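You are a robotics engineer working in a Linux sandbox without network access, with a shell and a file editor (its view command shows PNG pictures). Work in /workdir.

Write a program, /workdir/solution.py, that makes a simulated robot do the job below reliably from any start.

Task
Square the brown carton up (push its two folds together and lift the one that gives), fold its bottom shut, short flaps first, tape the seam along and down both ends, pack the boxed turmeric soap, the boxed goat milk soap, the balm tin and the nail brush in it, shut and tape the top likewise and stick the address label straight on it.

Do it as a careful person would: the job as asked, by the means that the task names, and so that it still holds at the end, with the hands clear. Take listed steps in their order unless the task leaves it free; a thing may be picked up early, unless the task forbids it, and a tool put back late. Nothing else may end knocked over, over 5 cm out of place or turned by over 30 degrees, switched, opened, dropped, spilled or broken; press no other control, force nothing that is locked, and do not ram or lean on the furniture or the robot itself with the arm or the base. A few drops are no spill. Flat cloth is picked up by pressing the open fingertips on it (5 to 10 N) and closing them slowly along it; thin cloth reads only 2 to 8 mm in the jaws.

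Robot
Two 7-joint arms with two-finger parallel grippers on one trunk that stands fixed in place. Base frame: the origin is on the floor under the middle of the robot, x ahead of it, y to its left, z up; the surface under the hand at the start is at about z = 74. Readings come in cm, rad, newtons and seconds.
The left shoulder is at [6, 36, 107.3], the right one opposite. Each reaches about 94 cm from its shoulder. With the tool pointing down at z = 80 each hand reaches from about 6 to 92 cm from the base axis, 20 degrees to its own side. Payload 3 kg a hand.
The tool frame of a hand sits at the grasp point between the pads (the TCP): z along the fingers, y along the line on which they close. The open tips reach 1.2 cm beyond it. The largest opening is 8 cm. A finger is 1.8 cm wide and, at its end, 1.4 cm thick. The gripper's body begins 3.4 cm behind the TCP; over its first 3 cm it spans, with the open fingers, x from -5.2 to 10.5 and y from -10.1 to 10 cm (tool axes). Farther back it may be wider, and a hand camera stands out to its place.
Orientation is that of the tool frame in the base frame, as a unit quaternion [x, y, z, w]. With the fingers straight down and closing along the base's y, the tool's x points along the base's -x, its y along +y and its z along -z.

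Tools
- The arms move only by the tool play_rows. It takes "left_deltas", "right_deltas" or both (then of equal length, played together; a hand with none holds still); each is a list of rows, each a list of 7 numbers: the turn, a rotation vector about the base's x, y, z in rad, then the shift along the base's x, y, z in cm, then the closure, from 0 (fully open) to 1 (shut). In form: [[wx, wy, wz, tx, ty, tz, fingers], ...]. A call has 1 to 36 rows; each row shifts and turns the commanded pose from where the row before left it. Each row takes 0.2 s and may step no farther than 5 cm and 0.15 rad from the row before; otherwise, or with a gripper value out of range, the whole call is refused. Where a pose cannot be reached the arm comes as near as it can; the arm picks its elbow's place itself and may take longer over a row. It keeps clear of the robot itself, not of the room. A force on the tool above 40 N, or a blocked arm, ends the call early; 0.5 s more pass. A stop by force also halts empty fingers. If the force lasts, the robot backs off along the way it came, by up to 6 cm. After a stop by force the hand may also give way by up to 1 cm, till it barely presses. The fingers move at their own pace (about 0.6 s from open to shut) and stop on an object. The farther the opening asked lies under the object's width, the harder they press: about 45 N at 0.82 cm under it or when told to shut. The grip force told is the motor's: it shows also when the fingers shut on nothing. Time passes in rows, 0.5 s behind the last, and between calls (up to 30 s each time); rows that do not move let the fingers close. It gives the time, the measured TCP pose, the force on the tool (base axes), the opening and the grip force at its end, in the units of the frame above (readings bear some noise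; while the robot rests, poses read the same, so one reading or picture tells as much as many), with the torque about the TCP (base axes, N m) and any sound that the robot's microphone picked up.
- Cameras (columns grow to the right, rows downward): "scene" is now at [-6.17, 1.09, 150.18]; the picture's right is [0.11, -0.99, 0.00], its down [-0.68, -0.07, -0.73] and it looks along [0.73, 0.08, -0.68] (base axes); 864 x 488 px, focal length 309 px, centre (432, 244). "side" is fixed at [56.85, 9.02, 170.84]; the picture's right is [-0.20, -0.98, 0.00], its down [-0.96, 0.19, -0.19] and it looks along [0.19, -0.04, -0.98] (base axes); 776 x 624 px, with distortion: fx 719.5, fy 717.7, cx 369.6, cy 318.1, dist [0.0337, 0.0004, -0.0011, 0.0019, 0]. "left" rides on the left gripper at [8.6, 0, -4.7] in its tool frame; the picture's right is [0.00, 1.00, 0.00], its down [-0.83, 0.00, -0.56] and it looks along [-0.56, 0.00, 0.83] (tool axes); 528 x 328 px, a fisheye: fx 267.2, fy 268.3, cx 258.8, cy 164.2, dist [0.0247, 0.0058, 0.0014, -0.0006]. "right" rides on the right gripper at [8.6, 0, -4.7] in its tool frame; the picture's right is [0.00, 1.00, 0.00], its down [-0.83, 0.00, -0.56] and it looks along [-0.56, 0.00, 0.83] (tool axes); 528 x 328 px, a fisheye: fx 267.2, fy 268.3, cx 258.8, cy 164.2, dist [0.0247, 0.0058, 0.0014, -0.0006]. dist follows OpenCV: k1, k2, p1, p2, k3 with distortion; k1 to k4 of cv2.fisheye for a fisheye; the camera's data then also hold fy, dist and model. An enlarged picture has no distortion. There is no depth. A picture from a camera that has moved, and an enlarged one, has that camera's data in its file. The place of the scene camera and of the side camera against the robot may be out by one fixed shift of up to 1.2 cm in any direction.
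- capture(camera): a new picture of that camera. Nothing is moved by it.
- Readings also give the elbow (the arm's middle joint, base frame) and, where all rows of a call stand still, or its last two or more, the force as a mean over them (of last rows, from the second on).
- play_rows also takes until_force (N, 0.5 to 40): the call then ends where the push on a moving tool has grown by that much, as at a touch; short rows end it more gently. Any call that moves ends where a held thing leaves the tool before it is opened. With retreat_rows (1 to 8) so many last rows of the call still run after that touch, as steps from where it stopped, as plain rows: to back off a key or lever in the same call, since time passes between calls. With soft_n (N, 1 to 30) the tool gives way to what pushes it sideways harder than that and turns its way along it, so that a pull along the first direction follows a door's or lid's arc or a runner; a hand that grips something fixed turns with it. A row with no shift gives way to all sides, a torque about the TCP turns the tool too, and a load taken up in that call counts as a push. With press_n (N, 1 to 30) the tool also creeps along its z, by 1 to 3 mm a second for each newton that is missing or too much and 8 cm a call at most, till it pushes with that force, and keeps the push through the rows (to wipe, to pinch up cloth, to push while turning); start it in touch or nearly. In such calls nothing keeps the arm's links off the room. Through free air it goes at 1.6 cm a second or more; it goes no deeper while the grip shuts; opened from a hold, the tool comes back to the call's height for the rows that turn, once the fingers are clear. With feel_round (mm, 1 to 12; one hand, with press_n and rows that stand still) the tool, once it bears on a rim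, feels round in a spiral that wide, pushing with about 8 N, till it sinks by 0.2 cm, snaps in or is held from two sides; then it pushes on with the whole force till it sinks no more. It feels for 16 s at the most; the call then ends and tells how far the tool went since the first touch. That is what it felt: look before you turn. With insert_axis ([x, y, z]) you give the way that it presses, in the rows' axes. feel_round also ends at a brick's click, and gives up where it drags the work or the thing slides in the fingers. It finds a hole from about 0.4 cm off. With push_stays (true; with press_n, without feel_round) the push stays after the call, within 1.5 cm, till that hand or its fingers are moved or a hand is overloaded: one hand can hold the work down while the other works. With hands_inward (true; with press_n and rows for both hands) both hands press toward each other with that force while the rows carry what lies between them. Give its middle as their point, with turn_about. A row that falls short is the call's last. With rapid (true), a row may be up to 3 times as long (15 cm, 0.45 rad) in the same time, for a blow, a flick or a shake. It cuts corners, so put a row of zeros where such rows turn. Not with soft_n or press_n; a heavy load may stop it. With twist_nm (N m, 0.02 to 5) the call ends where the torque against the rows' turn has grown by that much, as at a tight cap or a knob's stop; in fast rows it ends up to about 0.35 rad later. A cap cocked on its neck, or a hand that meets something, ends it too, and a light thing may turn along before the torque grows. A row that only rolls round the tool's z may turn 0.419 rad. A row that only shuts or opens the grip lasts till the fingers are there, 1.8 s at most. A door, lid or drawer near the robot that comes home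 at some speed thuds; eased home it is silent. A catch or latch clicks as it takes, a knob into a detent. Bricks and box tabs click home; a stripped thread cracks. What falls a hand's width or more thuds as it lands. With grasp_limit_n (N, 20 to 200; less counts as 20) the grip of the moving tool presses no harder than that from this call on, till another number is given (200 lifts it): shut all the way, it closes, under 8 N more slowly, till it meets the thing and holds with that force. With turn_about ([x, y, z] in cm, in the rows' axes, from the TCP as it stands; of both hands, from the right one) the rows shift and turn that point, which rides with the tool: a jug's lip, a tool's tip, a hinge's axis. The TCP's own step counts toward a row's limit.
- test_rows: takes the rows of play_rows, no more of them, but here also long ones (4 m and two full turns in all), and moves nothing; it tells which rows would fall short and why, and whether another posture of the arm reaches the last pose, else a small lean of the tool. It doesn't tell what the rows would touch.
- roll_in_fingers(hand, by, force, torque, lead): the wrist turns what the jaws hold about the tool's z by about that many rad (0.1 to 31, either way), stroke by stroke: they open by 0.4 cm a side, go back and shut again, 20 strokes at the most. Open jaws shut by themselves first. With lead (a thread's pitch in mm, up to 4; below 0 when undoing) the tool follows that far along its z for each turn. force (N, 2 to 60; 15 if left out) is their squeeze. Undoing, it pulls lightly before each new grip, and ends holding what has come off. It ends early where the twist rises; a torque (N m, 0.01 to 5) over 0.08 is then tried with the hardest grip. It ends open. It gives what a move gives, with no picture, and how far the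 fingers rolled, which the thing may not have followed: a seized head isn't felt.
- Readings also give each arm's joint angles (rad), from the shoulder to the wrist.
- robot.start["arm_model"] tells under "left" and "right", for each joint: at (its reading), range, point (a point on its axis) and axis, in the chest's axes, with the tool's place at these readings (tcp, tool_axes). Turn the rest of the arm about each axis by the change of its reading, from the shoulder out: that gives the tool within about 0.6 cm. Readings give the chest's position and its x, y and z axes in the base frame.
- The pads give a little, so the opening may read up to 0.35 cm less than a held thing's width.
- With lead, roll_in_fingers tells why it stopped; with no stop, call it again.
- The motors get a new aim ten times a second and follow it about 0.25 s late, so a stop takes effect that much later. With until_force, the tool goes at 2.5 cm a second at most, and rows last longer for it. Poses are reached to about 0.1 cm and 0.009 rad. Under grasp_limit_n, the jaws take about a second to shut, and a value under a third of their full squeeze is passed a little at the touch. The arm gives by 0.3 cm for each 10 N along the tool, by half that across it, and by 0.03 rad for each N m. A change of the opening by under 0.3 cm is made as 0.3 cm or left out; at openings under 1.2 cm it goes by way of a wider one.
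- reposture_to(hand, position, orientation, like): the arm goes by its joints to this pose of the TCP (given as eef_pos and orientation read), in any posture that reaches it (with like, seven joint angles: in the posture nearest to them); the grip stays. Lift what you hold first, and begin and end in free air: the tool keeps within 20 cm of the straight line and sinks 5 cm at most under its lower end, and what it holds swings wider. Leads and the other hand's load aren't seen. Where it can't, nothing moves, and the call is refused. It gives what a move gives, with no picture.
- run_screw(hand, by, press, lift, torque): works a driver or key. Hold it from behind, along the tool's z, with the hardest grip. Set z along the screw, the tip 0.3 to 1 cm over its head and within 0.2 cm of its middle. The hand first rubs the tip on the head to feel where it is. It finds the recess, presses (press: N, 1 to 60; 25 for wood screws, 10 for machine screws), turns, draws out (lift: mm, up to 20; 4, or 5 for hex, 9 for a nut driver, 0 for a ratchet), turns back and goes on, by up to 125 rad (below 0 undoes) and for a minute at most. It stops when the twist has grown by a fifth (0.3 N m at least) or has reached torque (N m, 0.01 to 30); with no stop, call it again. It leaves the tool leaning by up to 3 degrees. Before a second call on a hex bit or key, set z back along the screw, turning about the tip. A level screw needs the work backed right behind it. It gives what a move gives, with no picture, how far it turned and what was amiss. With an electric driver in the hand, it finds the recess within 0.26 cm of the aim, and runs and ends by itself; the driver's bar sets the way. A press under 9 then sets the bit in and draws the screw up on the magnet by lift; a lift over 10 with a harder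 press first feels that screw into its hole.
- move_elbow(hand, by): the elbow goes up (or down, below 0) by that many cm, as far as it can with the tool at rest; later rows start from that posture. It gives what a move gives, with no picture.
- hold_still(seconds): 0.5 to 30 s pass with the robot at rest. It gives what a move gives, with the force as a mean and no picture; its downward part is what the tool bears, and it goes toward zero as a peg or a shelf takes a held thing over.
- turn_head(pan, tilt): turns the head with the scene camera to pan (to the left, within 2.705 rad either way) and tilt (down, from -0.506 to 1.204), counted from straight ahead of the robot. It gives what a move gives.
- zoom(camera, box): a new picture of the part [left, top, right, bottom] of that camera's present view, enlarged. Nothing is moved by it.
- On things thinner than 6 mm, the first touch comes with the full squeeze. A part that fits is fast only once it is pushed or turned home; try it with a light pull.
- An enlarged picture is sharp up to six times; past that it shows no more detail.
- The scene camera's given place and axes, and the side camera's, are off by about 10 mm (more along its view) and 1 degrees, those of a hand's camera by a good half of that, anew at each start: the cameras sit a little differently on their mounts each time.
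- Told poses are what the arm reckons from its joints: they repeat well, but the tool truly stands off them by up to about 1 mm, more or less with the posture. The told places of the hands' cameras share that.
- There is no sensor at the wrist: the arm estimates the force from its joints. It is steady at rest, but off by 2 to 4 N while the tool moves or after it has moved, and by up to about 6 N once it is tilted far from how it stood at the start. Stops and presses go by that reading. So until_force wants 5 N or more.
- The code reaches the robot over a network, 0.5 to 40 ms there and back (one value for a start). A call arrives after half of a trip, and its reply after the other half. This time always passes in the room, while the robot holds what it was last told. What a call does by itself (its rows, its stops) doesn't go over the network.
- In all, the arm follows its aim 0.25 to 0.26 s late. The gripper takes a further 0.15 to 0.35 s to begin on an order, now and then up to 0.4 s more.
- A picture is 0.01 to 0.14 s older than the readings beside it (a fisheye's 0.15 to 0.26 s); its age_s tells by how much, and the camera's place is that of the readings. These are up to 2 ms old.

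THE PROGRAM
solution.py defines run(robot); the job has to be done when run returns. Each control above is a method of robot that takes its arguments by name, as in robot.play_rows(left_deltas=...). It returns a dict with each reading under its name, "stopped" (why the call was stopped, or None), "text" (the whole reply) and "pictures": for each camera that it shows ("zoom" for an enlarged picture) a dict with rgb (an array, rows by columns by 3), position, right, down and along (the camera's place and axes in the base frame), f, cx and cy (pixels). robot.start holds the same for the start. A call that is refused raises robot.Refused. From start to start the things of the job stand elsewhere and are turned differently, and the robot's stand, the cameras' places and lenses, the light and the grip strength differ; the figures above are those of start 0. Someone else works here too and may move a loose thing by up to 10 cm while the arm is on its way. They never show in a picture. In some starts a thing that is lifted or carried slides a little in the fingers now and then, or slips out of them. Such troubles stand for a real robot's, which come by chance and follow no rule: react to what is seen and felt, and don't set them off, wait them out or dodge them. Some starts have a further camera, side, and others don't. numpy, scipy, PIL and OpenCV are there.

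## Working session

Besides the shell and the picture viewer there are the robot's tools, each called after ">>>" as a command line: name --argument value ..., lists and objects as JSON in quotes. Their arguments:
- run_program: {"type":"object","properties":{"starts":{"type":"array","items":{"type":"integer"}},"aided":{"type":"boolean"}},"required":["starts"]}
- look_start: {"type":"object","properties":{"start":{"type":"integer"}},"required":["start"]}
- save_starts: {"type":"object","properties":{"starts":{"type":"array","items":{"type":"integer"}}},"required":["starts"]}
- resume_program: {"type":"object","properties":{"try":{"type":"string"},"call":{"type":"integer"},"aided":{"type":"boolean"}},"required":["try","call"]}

Start 0 reads:
t: 0.0
left_eef_pos: [51.55, 28.86, 103.04]
left_orientation: [0.0, 1.0, 0.0, 0.0]
left_force: [0.0, 0.0, 0.0]
left_ft_torque: [0.0, 0.0, 0.0]
left_width: 8.0
left_gripper_force: 0.0
left_joint angles: [0.07, -0.209, 0.082, 2.416, 0.021, 0.935, 0.14]
left_elbow: [7.42, 35.19, 139.91]
right_eef_pos: [56.15, -13.34, 100.09]
right_orientation: [0.0, 1.0, 0.0, 0.0]
right_force: [0.0, 0.0, 0.0]
right_ft_torque: [0.0, 0.0, 0.0]
right_width: 8.0
right_gripper_force: 0.0
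right_joint angles: [0.344, 0.087, 0.082, 2.15, -0.009, 0.904, 0.431]
right_elbow: [16.11, -31.7, 138.1]
chest position: [-0.01, -0.01, 107.29]
chest axes: [[1.0, 0.0, 0.0], [0.0, 1.0, 0.0], [0.0, 0.0, 1.0]]
head pan, tilt: [0.106, 0.747]
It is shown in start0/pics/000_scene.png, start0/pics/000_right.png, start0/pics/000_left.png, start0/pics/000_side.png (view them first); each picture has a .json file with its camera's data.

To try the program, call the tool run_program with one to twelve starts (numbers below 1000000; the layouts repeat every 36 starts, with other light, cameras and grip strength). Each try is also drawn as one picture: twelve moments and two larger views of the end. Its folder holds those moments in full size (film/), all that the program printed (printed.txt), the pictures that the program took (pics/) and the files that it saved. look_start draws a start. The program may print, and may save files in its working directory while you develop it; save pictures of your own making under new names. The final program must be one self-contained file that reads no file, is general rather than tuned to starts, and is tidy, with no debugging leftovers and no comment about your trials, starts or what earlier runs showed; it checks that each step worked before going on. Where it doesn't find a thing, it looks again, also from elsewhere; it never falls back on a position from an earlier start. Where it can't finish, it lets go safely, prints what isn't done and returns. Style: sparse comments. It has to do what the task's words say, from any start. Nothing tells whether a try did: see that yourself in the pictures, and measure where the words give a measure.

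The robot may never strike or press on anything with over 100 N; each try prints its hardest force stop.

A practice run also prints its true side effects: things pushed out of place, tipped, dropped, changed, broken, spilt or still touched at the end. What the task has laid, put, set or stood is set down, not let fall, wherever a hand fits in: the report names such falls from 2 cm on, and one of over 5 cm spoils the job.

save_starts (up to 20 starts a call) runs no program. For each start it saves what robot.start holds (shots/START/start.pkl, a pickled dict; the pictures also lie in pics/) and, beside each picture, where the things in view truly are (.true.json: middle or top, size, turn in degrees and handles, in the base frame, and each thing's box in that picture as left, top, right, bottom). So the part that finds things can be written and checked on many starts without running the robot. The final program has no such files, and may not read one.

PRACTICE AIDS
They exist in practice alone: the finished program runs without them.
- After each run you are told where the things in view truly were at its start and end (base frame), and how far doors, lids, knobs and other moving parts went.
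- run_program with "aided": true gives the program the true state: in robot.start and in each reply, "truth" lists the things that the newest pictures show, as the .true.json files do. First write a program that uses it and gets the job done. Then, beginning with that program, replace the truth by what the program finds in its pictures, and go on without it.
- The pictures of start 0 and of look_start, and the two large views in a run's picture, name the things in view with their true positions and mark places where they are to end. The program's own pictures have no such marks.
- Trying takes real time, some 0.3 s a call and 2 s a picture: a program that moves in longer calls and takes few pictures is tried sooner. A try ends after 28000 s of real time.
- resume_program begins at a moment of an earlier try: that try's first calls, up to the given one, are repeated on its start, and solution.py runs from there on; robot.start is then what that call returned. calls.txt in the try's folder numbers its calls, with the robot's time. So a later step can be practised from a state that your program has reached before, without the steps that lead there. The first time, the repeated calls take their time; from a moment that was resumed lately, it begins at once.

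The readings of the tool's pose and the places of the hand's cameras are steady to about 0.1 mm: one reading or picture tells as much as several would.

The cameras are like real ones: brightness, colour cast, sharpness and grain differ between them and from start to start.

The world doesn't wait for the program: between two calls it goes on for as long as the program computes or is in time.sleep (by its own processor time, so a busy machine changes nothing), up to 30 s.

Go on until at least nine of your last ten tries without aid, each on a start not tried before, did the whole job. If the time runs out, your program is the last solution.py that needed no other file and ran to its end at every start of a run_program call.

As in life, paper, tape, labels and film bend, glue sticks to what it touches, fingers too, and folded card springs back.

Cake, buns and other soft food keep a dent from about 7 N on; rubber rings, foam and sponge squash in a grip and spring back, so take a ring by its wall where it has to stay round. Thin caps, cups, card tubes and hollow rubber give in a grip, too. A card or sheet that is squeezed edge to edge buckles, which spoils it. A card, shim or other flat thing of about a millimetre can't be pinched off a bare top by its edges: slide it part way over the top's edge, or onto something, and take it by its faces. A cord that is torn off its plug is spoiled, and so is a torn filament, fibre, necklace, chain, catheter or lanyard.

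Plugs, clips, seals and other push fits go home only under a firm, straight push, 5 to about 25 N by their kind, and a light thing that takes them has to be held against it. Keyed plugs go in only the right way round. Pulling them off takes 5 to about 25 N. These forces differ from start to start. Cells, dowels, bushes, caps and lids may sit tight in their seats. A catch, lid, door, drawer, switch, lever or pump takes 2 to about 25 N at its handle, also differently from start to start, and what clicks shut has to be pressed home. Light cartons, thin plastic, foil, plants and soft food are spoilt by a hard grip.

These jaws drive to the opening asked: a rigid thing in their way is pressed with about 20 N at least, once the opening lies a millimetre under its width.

```bash
cd /workdir; ls -laR . | head -60; cat start0/pics/*.json; nproc; free -g; python3 -c "import cv2, scipy, numpy; print(cv2.__version__, scipy.__version__, numpy.__version__)"
```

```text
.:
total 16
drwxr-xr-x  4 agent agent 4096 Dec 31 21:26 .
drwxr-xr-x 22 root  root  4096 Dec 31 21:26 ..
drwxr-xr-x  2 agent agent 4096 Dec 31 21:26 pics
drwxr-xr-x  3 agent agent 4096 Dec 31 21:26 start0

./pics:
total 8
drwxr-xr-x 2 agent agent 4096 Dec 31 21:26 .
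drwxr-xr-x 4 agent agent 4096 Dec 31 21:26 ..

./start0:
total 12
drwxr-xr-x 3 agent agent 4096 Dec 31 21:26 .
drwxr-xr-x 4 agent agent 4096 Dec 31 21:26 ..
drwxr-xr-x 2 agent agent 4096 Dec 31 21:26 pics

./start0/pics:
total 1524
drwxr-xr-x 2 agent agent   4096 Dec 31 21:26 .
drwxr-xr-x 3 agent agent   4096 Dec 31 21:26 ..
-rw-r--r-- 1 agent agent    267 Jan  1  1970 000_left.json
-rw-r--r-- 1 agent agent 225875 Jan  1  1970 000_left.png
-rw-r--r-- 1 agent agent    270 Jan  1  1970 000_right.json
-rw-r--r-- 1 agent agent 249936 Jan  1  1970 000_right.png
-rw-r--r-- 1 agent agent    194 Jan  1  1970 000_scene.json
-rw-r--r-- 1 agent agent 490183 Jan  1  1970 000_scene.png
-rw-r--r-- 1 agent agent    272 Jan  1  1970 000_side.json
-rw-r--r-- 1 agent agent 559073 Jan  1  1970 000_side.png
{"position": [43.05, 28.89, 107.73], "right": [0.0004, 1.0, 0.0012], "down": [0.8272, -0.0011, 0.562], "along": [0.562, 0.0008, -0.8272], "f": 267.2, "cx": 258.8, "cy": 164.2, "fy": 268.3, "dist": [0.0247, 0.0058, 0.0014, -0.0006], "model": "fisheye", "age_s": 0.234}{"position": [47.63, -13.36, 104.86], "right": [0.0005, 1.0, 0.0008], "down": [0.8268, -0.0009, 0.5625], "along": [0.5625, 0.0004, -0.8268], "f": 267.2, "cx": 258.8, "cy": 164.2, "fy": 268.3, "dist": [0.0247, 0.0058, 0.0014, -0.0006], "model": "fisheye", "age_s": 0.212}{"position": [-6.17, 1.09, 150.18], "right": [0.1063, -0.9943, 0.0], "down": [-0.6758, -0.0723, -0.7336], "along": [0.7294, 0.078, -0.6796], "f": 309.4, "cx": 432.0, "cy": 244.0, "age_s": 0.087}{"position": [56.85, 9.02, 170.84], "right": [-0.1976, -0.9803, 0.0], "down": [-0.9626, 0.194, -0.1889], "along": [0.1852, -0.0373, -0.982], "f": 719.5, "cx": 369.6, "cy": 318.1, "fy": 717.7, "dist": [0.0337, 0.0004, -0.0011, 0.0019, 0], "model": "radial", "age_s": 0.102}2
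               total        used        free      shared  buff/cache   available
Mem:               3           0           3           0           0           3
Swap:              0           0           0
4.12.0 1.16.1 2.3.5
```

View /workdir/start0/pics/000_scene.png

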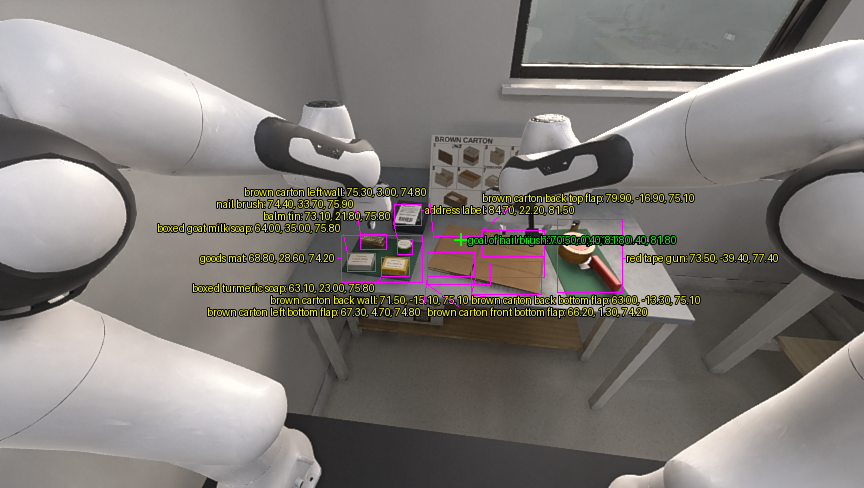

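View /workdir/start0/pics/000_side.png

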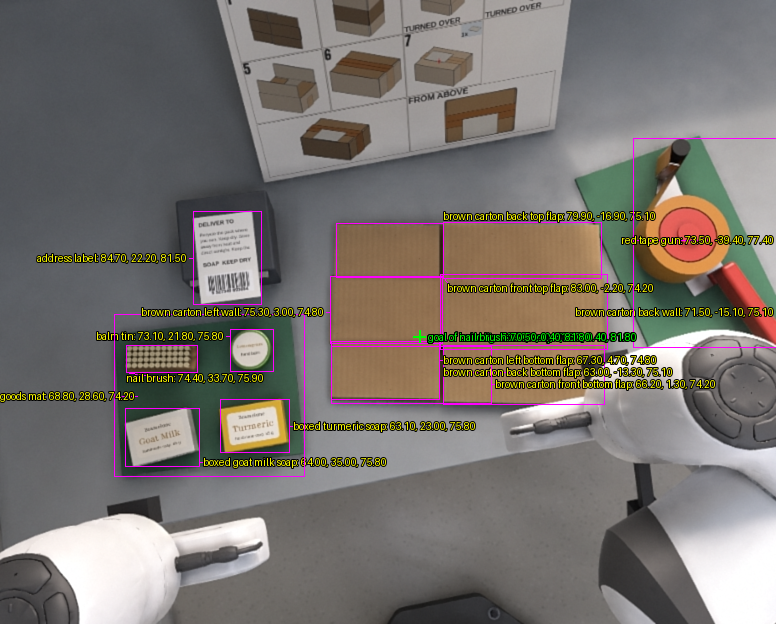

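View /workdir/start0/pics/000_left.png

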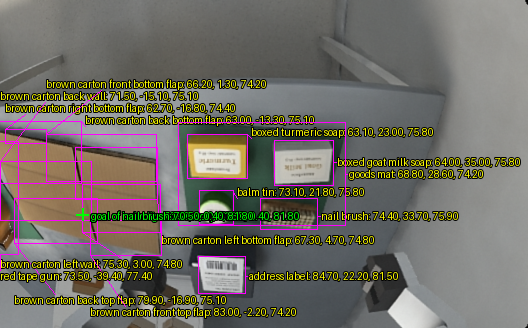

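View /workdir/start0/pics/000_right.png

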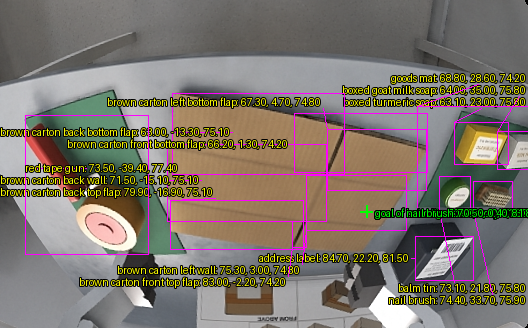

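>>> save_starts --starts '[0,1,2,3,4,5,6,7,8,9,10,11,12,13,14,15,16,17]'

```text
shots/0: start.pkl, pics/000_scene.true.json, pics/000_right.true.json, pics/000_left.true.json, pics/000_side.true.json
shots/1: start.pkl, pics/000_scene.true.json, pics/000_right.true.json, pics/000_left.true.json, pics/000_side.true.json
shots/2: start.pkl, pics/000_scene.true.json, pics/000_right.true.json, pics/000_left.true.json, pics/000_side.true.json
shots/3: start.pkl, pics/000_scene.true.json, pics/000_right.true.json, pics/000_left.true.json, pics/000_side.true.json
shots/4: start.pkl, pics/000_scene.true.json, pics/000_right.true.json, pics/000_left.true.json, pics/000_side.true.json
shots/5: start.pkl, pics/000_scene.true.json, pics/000_right.true.json, pics/000_left.true.json, pics/000_side.true.json
shots/6: start.pkl, pics/000_scene.true.json, pics/000_right.true.json, pics/000_left.true.json, pics/000_side.true.json
shots/7: start.pkl, pics/000_scene.true.json, pics/000_right.true.json, pics/000_left.true.json, pics/000_side.true.json
shots/8: start.pkl, pics/000_scene.true.json, pics/000_right.true.json, pics/000_left.true.json, pics/000_side.true.json
shots/9: start.pkl, pics/000_scene.true.json, pics/000_right.true.json, pics/000_left.true.json, pics/000_side.true.json
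shots/10: start.pkl, pics/000_scene.true.json, pics/000_right.true.json, pics/000_left.true.json, pics/000_side.true.json
shots/11: start.pkl, pics/000_scene.true.json, pics/000_right.true.json, pics/000_left.true.json, pics/000_side.true.json
shots/12: start.pkl, pics/000_scene.true.json, pics/000_right.true.json, pics/000_left.true.json, pics/000_side.true.json
shots/13: start.pkl, pics/000_scene.true.json, pics/000_right.true.json, pics/000_left.true.json, pics/000_side.true.json
shots/14: start.pkl, pics/000_scene.true.json, pics/000_right.true.json, pics/000_left.true.json, pics/000_side.true.json
shots/15: start.pkl, pics/000_scene.true.json, pics/000_right.true.json, pics/000_left.true.json, pics/000_side.true.json
shots/16: start.pkl, pics/000_scene.true.json, pics/000_right.true.json, pics/000_left.true.json, pics/000_side.true.json
shots/17: start.pkl, pics/000_scene.true.json, pics/000_right.true.json, pics/000_left.true.json, pics/000_side.true.json
```

>>> save_starts --starts '[18,19,20,21,22,23,24,25,26,27,28,29,30,31,32,33,34,35]'

```text
shots/18: start.pkl, pics/000_scene.true.json, pics/000_right.true.json, pics/000_left.true.json, pics/000_side.true.json
shots/19: start.pkl, pics/000_scene.true.json, pics/000_right.true.json, pics/000_left.true.json, pics/000_side.true.json
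shots/20: start.pkl, pics/000_scene.true.json, pics/000_right.true.json, pics/000_left.true.json, pics/000_side.true.json
shots/21: start.pkl, pics/000_scene.true.json, pics/000_right.true.json, pics/000_left.true.json, pics/000_side.true.json
shots/22: start.pkl, pics/000_scene.true.json, pics/000_right.true.json, pics/000_left.true.json, pics/000_side.true.json
shots/23: start.pkl, pics/000_scene.true.json, pics/000_right.true.json, pics/000_left.true.json, pics/000_side.true.json
shots/24: start.pkl, pics/000_scene.true.json, pics/000_right.true.json, pics/000_left.true.json, pics/000_side.true.json
shots/25: start.pkl, pics/000_scene.true.json, pics/000_right.true.json, pics/000_left.true.json, pics/000_side.true.json
shots/26: start.pkl, pics/000_scene.true.json, pics/000_right.true.json, pics/000_left.true.json, pics/000_side.true.json
shots/27: start.pkl, pics/000_scene.true.json, pics/000_right.true.json, pics/000_left.true.json, pics/000_side.true.json
shots/28: start.pkl, pics/000_scene.true.json, pics/000_right.true.json, pics/000_left.true.json, pics/000_side.true.json
shots/29: start.pkl, pics/000_scene.true.json, pics/000_right.true.json, pics/000_left.true.json, pics/000_side.true.json
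shots/30: start.pkl, pics/000_scene.true.json, pics/000_right.true.json, pics/000_left.true.json, pics/000_side.true.json
shots/31: start.pkl, pics/000_scene.true.json, pics/000_right.true.json, pics/000_left.true.json, pics/000_side.true.json
shots/32: start.pkl, pics/000_scene.true.json, pics/000_right.true.json, pics/000_left.true.json, pics/000_side.true.json
shots/33: start.pkl, pics/000_scene.true.json, pics/000_right.true.json, pics/000_left.true.json, pics/000_side.true.json
shots/34: start.pkl, pics/000_scene.true.json, pics/000_right.true.json, pics/000_left.true.json, pics/000_side.true.json
shots/35: start.pkl, pics/000_scene.true.json, pics/000_right.true.json, pics/000_left.true.json, pics/000_side.true.json
```

```bash
cd /workdir; ls -R shots/0; cat shots/0/pics/000_side.true.json; python3 -c "
import pickle
d=pickle.load(open('shots/0/start.pkl','rb'))
for k,v in d.items():
    if k=='pictures':
        for c,p in v.items(): print(c,{a:(b if a!='rgb' else b.shape) for a,b in p.items()})
    else: print(k,repr(v))
"
```

```text
shots/0:
pics
start.pkl

shots/0/pics:
000_left.json
000_left.png
000_left.true.json
000_right.json
000_right.png
000_right.true.json
000_scene.json
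000_scene.png
000_scene.true.json
000_side.json
000_side.png
000_side.true.json
{"time_s": 0.0, "things": [{"name": "boxed turmeric soap", "centre": [63.1, 23.0, 75.8], "size": [8.0, 5.6, 2.6], "yaw": -92.0, "tilt": 0, "foot_top_z": [74.5, 77.1], "box": [220, 399, 289, 452]}, {"name": "brown carton inside", "top": [70.5, 0.4, 81.8], "size": [20.8, 13.8], "yaw": -102.0}, {"name": "boxed goat milk soap", "centre": [64.0, 35.0, 75.8], "size": [8.0, 5.6, 2.6], "yaw": -87.0, "tilt": 0, "foot_top_z": [74.5, 77.1], "box": [125, 408, 199, 466]}, {"name": "balm tin", "centre": [73.1, 21.8, 75.8], "size": [5.4, 5.4, 2.6], "yaw": -94.0, "tilt": 0, "foot_top_z": [74.5, 77.1], "box": [230, 329, 273, 371]}, {"name": "nail brush", "centre": [74.4, 33.7, 75.9], "size": [9.2, 3.6, 2.9], "yaw": -100.0, "tilt": 0, "foot_top_z": [74.5, 77.4], "box": [126, 345, 197, 372]}, {"name": "address label", "centre": [84.7, 22.2, 81.5], "size": [7.6, 11.4, 0.0], "yaw": -94.0, "tilt": 0, "foot_top_z": [81.4, 81.6], "box": [193, 211, 261, 304]}, {"name": "brown carton back bottom flap", "centre": [63.0, -13.3, 75.1], "handles": [[59.4, -16.2, 75.1]], "moves": "turns", "axis": [-0.21, -0.98, 0.0], "pivot": [66.8, -14.1, 75.1], "now": 0.0, "shut_open": [90.0, 0.0], "box": [443, 345, 604, 404]}, {"name": "brown carton right bottom flap", "centre": [62.7, -16.8, 74.4], "handles": [[60.3, -13.9, 74.4]], "moves": "turns", "axis": [0.21, 0.98, -0.03], "pivot": [66.4, -17.6, 74.4], "now": -0.0, "shut_open": [90.0, 0.0]}, {"name": "brown carton back wall", "centre": [71.5, -15.1, 75.1], "moves": "turns", "axis": [-0.98, 0.21, 0.0], "pivot": [69.2, -25.9, 74.9], "now": 178.0, "shut_open": [90.0, 0.0], "box": [440, 274, 607, 349]}, {"name": "brown carton front bottom flap", "centre": [66.2, 1.3, 74.2], "handles":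 [[64.0, 5.5, 74.2]], "moves": "turns", "axis": [0.21, 0.98, 0.0], "pivot": [69.9, 0.6, 74.2], "now": 0.0, "shut_open": [90.0, 0.0], "box": [331, 346, 491, 403]}, {"name": "brown carton left bottom flap", "centre": [67.3, 4.7, 74.8], "handles": [[63.9, 3.0, 74.9]], "moves": "turns", "axis": [-0.21, -0.98, 0.03], "pivot": [71.0, 3.9, 74.8], "now": 0.0, "shut_open": [90.0, 0.0], "box": [331, 341, 439, 399]}, {"name": "goods mat", "centre": [68.8, 28.6, 74.2], "size": [24.0, 19.0, 0.5], "yaw": -94.0, "tilt": 0, "foot_top_z": [74.0, 74.5], "box": [114, 314, 304, 476]}, {"name": "brown carton back top flap", "centre": [79.9, -16.9, 75.1], "handles": [[82.8, -17.5, 75.1]], "moves": "turns", "axis": [0.21, 0.98, 0.0], "pivot": [76.2, -16.1, 75.1], "now": 0.0, "shut_open": [90.0, 0.0], "box": [443, 222, 601, 278]}, {"name": "brown carton left wall", "centre": [75.3, 3.0, 74.8], "moves": "turns", "axis": [-0.98, 0.21, 0.0], "pivot": [73.8, -4.4, 74.9], "now": 2.0, "shut_open": [90.0, 0.0], "box": [330, 276, 442, 343]}, {"name": "brown carton front top flap", "centre": [83.0, -2.2, 74.2], "handles": [[86.0, -2.9, 74.2]], "moves": "turns", "axis": [-0.21, -0.98, 0.0], "pivot": [79.3, -1.5, 74.2], "now": 0.0, "shut_open": [90.0, 0.0], "box": [336, 223, 443, 277]}, {"name": "red tape gun", "centre": [73.5, -39.4, 77.4], "size": [30.7, 12.5, 5.8], "yaw": 19.0, "tilt": 0, "foot_top_z": [74.5, 80.3], "handles": [[65.2, -44.0, 77.4]], "box": [633, 138, 781, 347]}]}stopped None
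text 't: 0.0\nleft_eef_pos: [51.55, 28.86, 103.04]\nleft_orientation: [0.0, 1.0, 0.0, 0.0]\nleft_force: [0.0, 0.0, 0.0]\nleft_ft_torque: [0.0, 0.0, 0.0]\nleft_width: 8.0\nleft_gripper_force: 0.0\nleft_joint angles: [0.07, -0.209, 0.082, 2.416, 0.021, 0.935, 0.14]\nleft_elbow: [7.42, 35.19, 139.91]\nright_eef_pos: [56.15, -13.34, 100.09]\nright_orientation: [0.0, 1.0, 0.0, 0.0]\nright_force: [0.0, 0.0, 0.0]\nright_ft_torque: [0.0, 0.0, 0.0]\nright_width: 8.0\nright_gripper_force: 0.0\nright_joint angles: [0.344, 0.087, 0.082, 2.15, -0.009, 0.904, 0.431]\nright_elbow: [16.11, -31.7, 138.1]\nchest position: [-0.01, -0.01, 107.29]\nchest axes: [[1.0, 0.0, 0.0], [0.0, 1.0, 0.0], [0.0, 0.0, 1.0]]\nhead pan, tilt: [0.106, 0.747]'
t 0.0
left_eef_pos [51.55, 28.86, 103.04]
left_orientation [0.0, 1.0, 0.0, 0.0]
left_force [0.0, 0.0, 0.0]
left_ft_torque [0.0, 0.0, 0.0]
left_width 8.0
left_gripper_force 0.0
left_joint angles [0.07, -0.209, 0.082, 2.416, 0.021, 0.935, 0.14]
left_elbow [7.42, 35.19, 139.91]
right_eef_pos [56.15, -13.34, 100.09]
right_orientation [0.0, 1.0, 0.0, 0.0]
right_force [0.0, 0.0, 0.0]
right_ft_torque [0.0, 0.0, 0.0]
right_width 8.0
right_gripper_force 0.0
right_joint angles [0.344, 0.087, 0.082, 2.15, -0.009, 0.904, 0.431]
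right_elbow [16.11, -31.7, 138.1]
chest position [-0.01, -0.01, 107.29]
chest axes [[1.0, 0.0, 0.0], [0.0, 1.0, 0.0], [0.0, 0.0, 1.0]]
head pan, tilt [0.106, 0.747]
scene {'position': array([ -6.17,   1.09, 150.18]), 'right': array([ 0.1063, -0.9943,  0.    ]), 'down': array([-0.6758, -0.0723, -0.7336]), 'along': array([ 0.7294,  0.078 , -0.6796]), 'f': 309.4, 'cx': 432.0, 'cy': 244.0, 'age_s': 0.087, 'rgb': (488, 864, 3)}
right {'position': array([ 47.63, -13.36, 104.86]), 'right': array([5.e-04, 1.e+00, 8.e-04]), 'down': array([ 0.8268, -0.0009,  0.5625]), 'along': array([ 5.625e-01,  4.000e-04, -8.268e-01]), 'f': 267.2, 'cx': 258.8, 'cy': 164.2, 'fy': 268.3, 'dist': array([ 0.0247,  0.0058,  0.0014, -0.0006]), 'model': 'fisheye', 'age_s': 0.212, 'rgb': (328, 528, 3)}
left {'position': array([ 43.05,  28.89, 107.73]), 'right': array([4.0e-04, 1.0e+00, 1.2e-03]), 'down': array([ 0.8272, -0.0011,  0.562 ]), 'along': array([ 5.620e-01,  8.000e-04, -8.272e-01]), 'f': 267.2, 'cx': 258.8, 'cy': 164.2, 'fy': 268.3, 'dist': array([ 0.0247,  0.0058,  0.0014, -0.0006]), 'model': 'fisheye', 'age_s': 0.234, 'rgb': (328, 528, 3)}
side {'position': array([ 56.85,   9.02, 170.84]), 'right': array([-0.1976, -0.9803,  0.    ]), 'down': array([-0.9626,  0.194 , -0.1889]), 'along': array([ 0.1852, -0.0373, -0.982 ]), 'f': 719.5, 'cx': 369.6, 'cy': 318.1, 'fy': 717.7, 'dist': array([ 0.0337,  0.0004, -0.0011,  0.0019,  0.    ]), 'model': 'radial', 'age_s': 0.102, 'rgb': (624, 776, 3)}
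arm_model {'left': {'at': [0.07051, -0.20926, 0.08273, 2.41554, 0.02129, 0.9355, 0.13928], 'range': [[-2.86234, 2.86234], [-1.72788, 1.72788], [-2.86234, 2.86234], [0.10472, 3.03687], [-2.86234, 2.86234], [-0.57596, 3.12414], [-3.64774, 2.07694]], 'point': [[6.0, 36.0, 0.0], [6.0, 36.0, 0.0], [-0.55, 36.46, 30.91], [7.43, 35.22, 32.62], [42.85, 30.09, 16.44], [42.85, 30.09, 16.44], [51.56, 28.87, 5.74]], 'axis': [[0.0, 0.0, -1.0], [0.0705, 0.9975, 0.0], [0.2072, -0.0146, -0.9782], [0.1509, 0.9884, 0.0172], [-0.7967, 0.1113, 0.594], [0.1384, 0.9904, 0.0], [0.0006, -0.0001, 1.0]], 'slides': [False, False, False, False, False, False, False], 'tcp': [51.55, 28.87, -4.26], 'tool_axes': [[-1.0, -0.0005, 0.0006], [-0.0005, 1.0, 0.0001], [-0.0006, 0.0001, -1.0]]}, 'right': {'at': [0.34383, 0.08762, 0.08168, 2.15042, -0.0089, 0.90373, 0.43057], 'range': [[-2.86234, 2.86234], [-1.72788, 1.72788], [-2.86234, 2.86234], [0.10472, 3.03687], [-2.86234, 2.86234], [-0.57596, 3.12414], [-3.64774, 2.07694]], 'point': [[6.0, -36.0, 0.0], [6.0, -36.0, 0.0], [8.6, -35.07, 31.48], [16.09, -31.67, 30.76], [48.17, -17.01, 13.49], [48.17, -17.01, 13.49], [56.17, -13.33, 2.79]], 'axis': [[0.0, 0.0, 1.0], [-0.3371, 0.9415, 0.0], [0.0823, 0.0295, 0.9962], [-0.4125, 0.9109, 0.0071], [0.7139, 0.3281, -0.6186], [-0.4175, 0.9087, 0.0001], [0.0001, 0.0002, -1.0]], 'slides': [False, False, False, False, False, False, False], 'tcp': [56.17, -13.33, -7.21], 'tool_axes': [[-1.0, -0.0001, -0.0001], [-0.0001, 1.0, 0.0002], [0.0001, 0.0002, -1.0]]}}
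```

```bash
cd /workdir; mkdir -p dev; cat > dev/summ.py <<'E'
import json,glob,pickle,os
for s in range(36):
    T={}
    for f in glob.glob(f'shots/{s}/pics/*.true.json'):
        for t in json.load(open(f))['things']: T.setdefault(t['name'],t)
    d=pickle.load(open(f'shots/{s}/start.pkl','rb'))
    print('==',s,list(d['pictures']),d['left_eef_pos'],d['right_eef_pos'],d['chest position'],d['arm_model']['left']['point'][0])
    for n in sorted(T):
        t=T[n]
        if 'flap' in n: continue
        print('   ',n,{k:v for k,v in t.items() if k not in('name','box','tilt','moves','shut_open')})
E
python3 dev/summ.py > dev/summ.txt; head -120 dev/summ.txt
```

```text
== 0 ['scene', 'right', 'left', 'side'] [51.55, 28.86, 103.04] [56.15, -13.34, 100.09] [-0.01, -0.01, 107.29] [6.0, 36.0, 0.0]
    address label {'centre': [84.7, 22.2, 81.5], 'size': [7.6, 11.4, 0.0], 'yaw': -94.0, 'foot_top_z': [81.4, 81.6]}
    balm tin {'centre': [73.1, 21.8, 75.8], 'size': [5.4, 5.4, 2.6], 'yaw': -94.0, 'foot_top_z': [74.5, 77.1]}
    boxed goat milk soap {'centre': [64.0, 35.0, 75.8], 'size': [8.0, 5.6, 2.6], 'yaw': -87.0, 'foot_top_z': [74.5, 77.1]}
    boxed turmeric soap {'centre': [63.1, 23.0, 75.8], 'size': [8.0, 5.6, 2.6], 'yaw': -92.0, 'foot_top_z': [74.5, 77.1]}
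    brown carton back wall {'centre': [71.5, -15.1, 75.1], 'axis': [-0.98, 0.21, 0.0], 'pivot': [69.2, -25.9, 74.9], 'now': 178.0}
    brown carton inside {'top': [70.5, 0.4, 81.8], 'size': [20.8, 13.8], 'yaw': -102.0}
    brown carton left wall {'centre': [75.3, 3.0, 74.8], 'axis': [-0.98, 0.21, 0.0], 'pivot': [73.8, -4.4, 74.9], 'now': 2.0}
    goods mat {'centre': [68.8, 28.6, 74.2], 'size': [24.0, 19.0, 0.5], 'yaw': -94.0, 'foot_top_z': [74.0, 74.5]}
    nail brush {'centre': [74.4, 33.7, 75.9], 'size': [9.2, 3.6, 2.9], 'yaw': -100.0, 'foot_top_z': [74.5, 77.4]}
    red tape gun {'centre': [73.5, -39.4, 77.4], 'size': [30.7, 12.5, 5.8], 'yaw': 19.0, 'foot_top_z': [74.5, 80.3], 'handles': [[65.2, -44.0, 77.4]]}
== 1 ['scene', 'right', 'left', 'side'] [51.28, 43.8, 107.3] [54.97, -3.73, 105.73] [-0.0, 0.0, 107.3] [6.0, 36.0, 0.0]
    address label {'centre': [85.9, 24.2, 81.5], 'size': [7.6, 11.4, 0.0], 'yaw': -81.0, 'foot_top_z': [81.4, 81.6]}
    balm tin {'centre': [71.9, 23.2, 75.8], 'size': [5.4, 5.4, 2.6], 'yaw': -88.0, 'foot_top_z': [74.5, 77.1]}
    boxed goat milk soap {'centre': [61.4, 35.3, 75.8], 'size': [8.0, 5.6, 2.6], 'yaw': -80.0, 'foot_top_z': [74.5, 77.1]}
    boxed turmeric soap {'centre': [61.9, 23.3, 75.8], 'size': [8.0, 5.6, 2.6], 'yaw': -85.0, 'foot_top_z': [74.5, 77.1]}
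    brown carton {'centre': [69.1, 3.4, 74.2], 'size': [22.0, 9.6, 0.4], 'yaw': -98.0, 'foot_top_z': [74.0, 74.3]}
    brown carton back wall {'centre': [67.0, -11.4, 75.1], 'axis': [-0.99, 0.14, 0.0], 'pivot': [65.5, -22.3, 74.9], 'now': 178.0}
    brown carton inside {'top': [65.0, 4.0, 81.8], 'size': [20.8, 13.8], 'yaw': -98.0}
    brown carton left wall {'centre': [69.6, 6.9, 74.8], 'axis': [-0.99, 0.14, 0.0], 'pivot': [68.6, -0.5, 74.9], 'now': 2.0}
    goods mat {'centre': [66.8, 29.5, 74.2], 'size': [24.0, 19.0, 0.5], 'yaw': -88.0, 'foot_top_z': [74.0, 74.5]}
    nail brush {'centre': [71.8, 35.2, 75.9], 'size': [9.2, 3.6, 2.9], 'yaw': -94.0, 'foot_top_z': [74.5, 77.4]}
== 2 ['scene', 'right', 'left', 'side'] [48.1, 32.07, 98.33] [40.7, -5.31, 106.71] [0.01, -0.01, 107.3] [6.0, 36.0, 0.0]
    address label {'centre': [84.3, 21.9, 81.5], 'size': [7.6, 11.4, 0.0], 'yaw': -100.0, 'foot_top_z': [81.4, 81.6]}
    balm tin {'centre': [71.5, 22.2, 75.8], 'size': [5.4, 5.4, 2.6], 'yaw': -90.0, 'foot_top_z': [74.5, 77.1]}
    boxed goat milk soap {'centre': [61.5, 34.7, 75.8], 'size': [8.0, 5.6, 2.6], 'yaw': -83.0, 'foot_top_z': [74.5, 77.1]}
    boxed turmeric soap {'centre': [61.5, 22.7, 75.8], 'size': [8.0, 5.6, 2.6], 'yaw': -87.0, 'foot_top_z': [74.5, 77.1]}
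    brown carton {'centre': [71.1, 1.9, 74.2], 'size': [22.0, 9.6, 0.4], 'yaw': -78.0, 'foot_top_z': [74.0, 74.4]}
    brown carton inside {'top': [67.0, 1.1, 81.9], 'size': [20.8, 13.8], 'yaw': -78.0}
    brown carton left wall {'centre': [70.4, 5.3, 74.8], 'axis': [-0.98, -0.2, 0.0], 'pivot': [71.9, -2.0, 74.9], 'now': 2.0}
    goods mat {'centre': [66.7, 28.7, 74.2], 'size': [24.0, 19.0, 0.5], 'yaw': -90.0, 'foot_top_z': [74.0, 74.5]}
    nail brush {'centre': [71.9, 34.2, 75.9], 'size': [9.2, 3.6, 2.9], 'yaw': -96.0, 'foot_top_z': [74.5, 77.4]}
== 3 ['scene', 'right', 'left', 'side'] [44.55, 33.29, 98.34] [53.1, -14.96, 101.16] [0.0, 0.02, 107.3] [6.0, 36.0, 0.0]
    address label {'centre': [84.8, 22.2, 81.5], 'size': [7.6, 11.4, 0.0], 'yaw': -96.0, 'foot_top_z': [81.4, 81.6]}
    balm tin {'centre': [71.8, 22.5, 75.8], 'size': [5.4, 5.4, 2.6], 'yaw': -87.0, 'foot_top_z': [74.5, 77.1]}
    boxed goat milk soap {'centre': [61.1, 34.4, 75.8], 'size': [8.0, 5.6, 2.6], 'yaw': -79.0, 'foot_top_z': [74.5, 77.1]}
    boxed turmeric soap {'centre': [61.8, 22.5, 75.8], 'size': [8.0, 5.6, 2.6], 'yaw': -84.0, 'foot_top_z': [74.5, 77.1]}
    brown carton {'centre': [69.9, 1.9, 74.2], 'size': [22.0, 9.6, 0.4], 'yaw': -79.0, 'foot_top_z': [74.0, 74.3]}
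    brown carton back wall {'centre': [72.7, -12.9, 75.1], 'axis': [-0.98, -0.19, 0.0], 'pivot': [74.8, -23.7, 74.9], 'now': 178.0}
    brown carton inside {'top': [65.8, 1.1, 81.8], 'size': [20.8, 13.8], 'yaw': -79.0}
    brown carton left wall {'centre': [69.2, 5.3, 74.8], 'axis': [-0.98, -0.19, 0.0], 'pivot': [70.6, -2.1, 74.9], 'now': 2.0}
    goods mat {'centre': [66.7, 28.7, 74.2], 'size': [24.0, 19.0, 0.5], 'yaw': -87.0, 'foot_top_z': [74.0, 74.5]}
    nail brush {'centre': [71.5, 34.5, 75.9], 'size': [9.2, 3.6, 2.9], 'yaw': -93.0, 'foot_top_z': [74.5, 77.4]}
    red tape gun {'centre': [73.6, -37.9, 77.4], 'size': [30.7, 12.5, 5.8], 'yaw': 7.0, 'foot_top_z': [74.5, 80.3], 'handles': [[64.5, -40.7, 77.4]]}
    tape mat {'centre': [74.2, -37.3, 74.2], 'size': [19.0, 33.0, 0.5], 'yaw': -93.0, 'foot_top_z': [74.0, 74.5]}
== 4 ['scene', 'right', 'left', 'side'] [45.31, 27.6, 102.41] [47.81, -8.22, 100.56] [0.02, 0.02, 107.29] [6.0, 36.0, 0.0]
    address label {'centre': [85.6, 22.8, 81.5], 'size': [7.6, 11.4, 0.0], 'yaw': -84.0, 'foot_top_z': [81.4, 81.6]}
    balm tin {'centre': [73.0, 23.2, 75.8], 'size': [5.4, 5.4, 2.6], 'yaw': -89.0, 'foot_top_z': [74.5, 77.1]}
    boxed goat milk soap {'centre': [62.8, 35.6, 75.8], 'size': [8.0, 5.6, 2.6], 'yaw': -82.0, 'foot_top_z': [74.5, 77.1]}
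    boxed turmeric soap {'centre': [63.0, 23.6, 75.8], 'size': [8.0, 5.6, 2.6], 'yaw': -87.0, 'foot_top_z': [74.5, 77.1]}
    brown carton back wall {'centre': [68.5, -10.8, 75.1], 'axis': [-0.98, 0.21, 0.0], 'pivot': [66.2, -21.5, 74.9], 'now': 178.0}
    brown carton inside {'top': [67.6, 4.8, 81.8], 'size': [20.8, 13.8], 'yaw': -102.0}
    brown carton left wall {'centre': [72.5, 7.3, 74.8], 'axis': [-0.98, 0.21, 0.0], 'pivot': [70.9, 0.0, 74.9], 'now': 2.0}
    goods mat {'centre': [68.1, 29.6, 74.2], 'size': [24.0, 19.0, 0.5], 'yaw': -89.0, 'foot_top_z': [74.0, 74.5]}
    nail brush {'centre': [73.3, 35.2, 75.9], 'size': [9.2, 3.6, 2.9], 'yaw': -95.0, 'foot_top_z': [74.5, 77.4]}
== 5 ['scene', 'right', 'left', 'side'] [52.96, 34.32, 105.92] [58.06, -15.66, 103.04] [-0.02, 0.0, 107.31] [6.0, 36.0, 0.0]
    address label {'centre': [86.0, 21.9, 81.5], 'size': [7.6, 11.4, 0.0], 'yaw': -82.0, 'foot_top_z': [81.4, 81.6]}
    balm tin {'centre': [74.3, 23.4, 75.8], 'size': [5.4, 5.4, 2.6], 'yaw': -88.0, 'foot_top_z': [74.5, 77.1]}
    boxed goat milk soap {'centre': [63.8, 35.4, 75.8], 'size': [8.0, 5.6, 2.6], 'yaw': -80.0, 'foot_top_z': [74.5, 77.1]}
    boxed turmeric soap {'centre': [64.3, 23.4, 75.8], 'size': [8.0, 5.6, 2.6], 'yaw': -85.0, 'foot_top_z': [74.5, 77.1]}
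    brown carton {'centre': [71.4, -0.4, 74.2], 'size': [22.0, 9.6, 0.4], 'yaw': -107.0, 'foot_top_z': [74.0, 74.4]}
    brown carton back wall {'centre': [67.0, -14.7, 75.1], 'axis': [-0.96, 0.29, 0.0], 'pivot': [63.9, -25.2, 74.9], 'now': 178.0}
    brown carton inside {'top': [67.3, 0.9, 81.8], 'size': [20.8, 13.8], 'yaw': -107.0}
    brown carton left wall {'centre': [72.4, 3.0, 74.8], 'axis': [-0.96, 0.29, 0.0], 'pivot': [70.2, -4.2, 74.9], 'now': 2.0}
    goods mat {'centre': [69.2, 29.7, 74.2], 'size': [24.0, 19.0, 0.5], 'yaw': -88.0, 'foot_top_z': [74.0, 74.5]}
    nail brush {'centre': [74.2, 35.4, 75.9], 'size': [9.2, 3.6, 2.9], 'yaw': -94.0, 'foot_top_z': [74.5, 77.4]}
== 6 ['scene', 'right', 'left', 'side'] [46.32, 28.41, 98.33] [40.91, -3.7, 106.33] [-0.0, 0.01, 107.28] [6.0, 36.0, 0.0]
    address label {'centre': [87.1, 24.7, 81.5], 'size': [7.6, 11.4, 0.0], 'yaw': -96.0, 'foot_top_z': [81.4, 81.6]}
    balm tin {'centre': [71.3, 23.8, 75.8], 'size': [5.4, 5.4, 2.6], 'yaw': -93.0, 'foot_top_z': [74.5, 77.1]}
    boxed goat milk soap {'centre': [61.9, 36.8, 75.8], 'size': [8.0, 5.6, 2.6], 'yaw': -85.0, 'foot_top_z': [74.5, 77.1]}
    boxed turmeric soap {'centre': [61.3, 24.8, 75.8], 'size': [8.0, 5.6, 2.6], 'yaw': -90.0, 'foot_top_z': [74.5, 77.1]}
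    brown carton {'centre': [74.9, 1.2, 74.2], 'size': [22.0, 9.6, 0.4], 'yaw': -106.0, 'foot_top_z': [74.0, 74.3]}
    brown carton back wall {'centre': [70.7, -13.1, 75.1], 'axis': [-0.96, 0.28, 0.0], 'pivot': [67.5, -23.7, 74.9], 'now': 178.0}
    brown carton inside {'top': [70.9, 2.4, 81.8], 'size': [20.8, 13.8], 'yaw': -106.0}
    brown carton left wall {'centre': [75.9, 4.6, 74.8], 'axis': [-0.96, 0.28, 0.0], 'pivot': [73.8, -2.6, 74.9], 'now': 2.0}
    goods mat {'centre': [66.8, 30.6, 74.2], 'size': [24.0, 19.0, 0.5], 'yaw': -93.0, 'foot_top_z': [74.0, 74.5]}
    nail brush {'centre': [72.2, 35.8, 75.9], 'size': [9.2, 3.6, 2.9], 'yaw': -99.0, 'foot_top_z': [74.5, 77.4]}
== 7 ['scene', 'right', 'left', 'side'] [46.55, 36.01, 101.54] [54.23, -12.09, 100.11] [-0.01, 0.03, 107.31] [6.0, 36.0, 0.0]
    address label {'centre': [84.9, 23.3, 81.5], 'size': [7.6, 11.4, 0.0], 'yaw': -97.0, 'foot_top_z': [81.4, 81.6]}
    balm tin {'centre': [72.2, 23.5, 75.8], 'size': [5.4, 5.4, 2.6], 'yaw': -93.0, 'foot_top_z': [74.5, 77.1]}
    boxed goat milk soap {'centre': [62.9, 36.5, 75.8], 'size': [8.0, 5.6, 2.6], 'yaw': -86.0, 'foot_top_z': [74.5, 77.1]}
    boxed turmeric soap {'centre': [62.3, 24.5, 75.8], 'size': [8.0, 5.6, 2.6], 'yaw': -90.0, 'foot_top_z': [74.5, 77.1]}
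    brown carton {'centre': [68.8, -0.1, 74.2], 'size': [22.0, 9.6, 0.4], 'yaw': -81.0, 'foot_top_z': [74.0, 74.3]}
    brown carton back wall {'centre': [71.1, -14.9, 75.1], 'axis': [-0.99, -0.15, 0.0], 'pivot': [72.8, -25.8, 74.9], 'now': 178.0}
    brown carton inside {'top': [64.7, -0.7, 81.8], 'size': [20.8, 13.8], 'yaw': -81.0}
    brown carton left wall {'centre': [68.3, 3.4, 74.8], 'axis': [-0.99, -0.15, 0.0], 'pivot': [69.5, -4.0, 74.9], 'now': 2.0}
    goods mat {'centre': [67.8, 30.2, 74.2], 'size': [24.0, 19.0, 0.5], 'yaw': -93.0, 'foot_top_z': [74.0, 74.5]}
    nail brush {'centre': [73.3, 35.5, 75.9], 'size': [9.2, 3.6, 2.9], 'yaw': -99.0, 'foot_top_z': [74.5, 77.4]}
== 8 ['scene', 'right', 'left', 'side'] [53.54, 38.02, 107.86] [60.68, -16.15, 97.89] [0.01, -0.02, 107.29] [6.0, 36.0, 0.0]
    address label {'centre': [86.3, 23.6, 81.5], 'size': [7.6, 11.4, 0.0], 'yaw': -95.0, 'foot_top_z': [81.4, 81.6]}
    balm tin {'centre': [72.0, 22.1, 75.8], 'size': [5.4, 5.4, 2.6], 'yaw': -98.0, 'foot_top_z': [74.5, 77.1]}
    boxed goat milk soap {'centre': [63.9, 35.9, 75.8], 'size': [8.0, 5.6, 2.6], 'yaw': -91.0, 'foot_top_z': [74.5, 77.1]}
    boxed turmeric soap {'centre': [62.2, 24.1, 75.8], 'size': [8.0, 5.6, 2.6], 'yaw': -96.0, 'foot_top_z': [74.5, 77.1]}
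    brown carton {'centre': [71.9, 2.9, 74.2], 'size': [22.0, 9.6, 0.4], 'yaw': -82.0, 'foot_top_z': [74.0, 74.4]}
    brown carton back wall {'centre': [74.1, -11.9, 75.1], 'axis': [-0.99, -0.15, 0.0], 'pivot': [75.7, -22.8, 74.9], 'now': 178.0}
    brown carton inside {'top': [67.7, 2.3, 81.9], 'size': [20.8, 13.8], 'yaw': -82.0}
    brown carton left wall {'centre': [71.4, 6.4, 74.8], 'axis': [-0.99, -0.15, 0.0], 'pivot': [72.5, -1.0, 74.9], 'now': 2.0}
    nail brush {'centre': [74.2, 33.9, 75.9], 'size': [9.2, 3.6, 2.9], 'yaw': -104.0, 'foot_top_z': [74.5, 77.4]}
    red tape gun {'centre': [74.0, -33.4, 77.4], 'size': [30.7, 12.5, 5.8], 'yaw': 5.0, 'foot_top_z': [74.5, 80.3], 'handles': [[64.9, -35.9, 77.4]]}
    tape mat {'centre': [74.7, -32.8, 74.2], 'size': [19.0, 33.0, 0.5], 'yaw': -95.0, 'foot_top_z': [74.0, 74.5]}
== 9 ['scene', 'right', 'left', 'side'] [45.68, 35.4, 101.57] [48.19, -5.3, 100.65] [0.01, 0.01, 107.31] [6.0, 36.0, 0.0]
    address label {'centre': [85.9, 26.1, 81.5], 'size': [7.6, 11.4, 0.0], 'yaw': -126.0, 'foot_top_z': [81.4, 81.6]}
    balm tin {'centre': [72.4, 22.4, 75.8], 'size': [5.4, 5.4, 2.6], 'yaw': -86.0, 'foot_top_z': [74.5, 77.1]}
    boxed goat milk soap {'centre': [61.6, 34.2, 75.8], 'size': [8.0, 5.6, 2.6], 'yaw': -79.0, 'foot_top_z': [74.5, 77.1]}
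    boxed turmeric soap {'centre': [62.4, 22.2, 75.8], 'size': [8.0, 5.6, 2.6], 'yaw': -84.0, 'foot_top_z': [74.5, 77.1]}
    brown carton {'centre': [72.2, 2.6, 74.2], 'size': [22.0, 9.6, 0.4], 'yaw': -93.0, 'foot_top_z': [74.0, 74.3]}
    brown carton back wall {'centre': [71.4, -12.4, 75.1], 'axis': [-1.0, 0.05, 0.0], 'pivot': [70.8, -23.4, 74.9], 'now': 178.0}
    brown carton inside {'top': [67.9, 2.8, 81.8], 'size': [20.8, 13.8], 'yaw': -93.0}
    brown carton left wall {'centre': [72.3, 6.1, 74.8], 'axis': [-1.0, 0.05, 0.0], 'pivot': [71.9, -1.4, 74.9], 'now': 2.0}
    goods mat {'centre': [67.2, 28.5, 74.2], 'size': [24.0, 19.0, 0.5], 'yaw': -86.0, 'foot_top_z': [74.0, 74.5]}
    nail brush {'centre': [72.0, 34.4, 75.9], 'size': [9.2, 3.6, 2.9], 'yaw': -92.0, 'foot_top_z': [74.5, 77.4]}
== 10 ['scene', 'right', 'left', 'side'] [58.8, 35.82, 101.53] [48.0, -6.7, 103.62] [-0.0, -0.01, 107.3] [6.0, 36.0, 0.0]
    address label {'centre': [87.0, 22.5, 81.5], 'size': [7.6, 11.4, 0.0], 'yaw': -85.0, 'foot_top_z': [81.4, 81.6]}
    balm tin {'centre': [71.6, 23.3, 75.8], 'size': [5.4, 5.4, 2.6], 'yaw': -101.0, 'foot_top_z': [74.5, 77.1]}
    boxed goat milk soap {'centre': [64.2, 37.5, 75.8], 'size': [8.0, 5.6, 2.6], 'yaw': -94.0, 'foot_top_z': [74.5, 77.1]}
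    boxed turmeric soap {'centre': [61.9, 25.7, 75.8], 'size': [8.0, 5.6, 2.6], 'yaw': -99.0, 'foot_top_z': [74.5, 77.1]}
    brown carton {'centre': [71.3, 2.2, 74.2], 'size': [22.0, 9.6, 0.4], 'yaw': -85.0, 'foot_top_z': [74.0, 74.3]}
    brown carton back wall {'centre': [72.6, -12.8, 75.1], 'axis': [-1.0, -0.08, 0.0], 'pivot': [73.5, -23.7, 74.9], 'now': 178.0}
    brown carton inside {'top': [67.1, 1.8, 81.8], 'size': [20.8, 13.8], 'yaw': -85.0}
    brown carton left wall {'centre': [71.0, 5.7, 74.8], 'axis': [-1.0, -0.08, 0.0], 'pivot': [71.7, -1.8, 74.9], 'now': 2.0}
```

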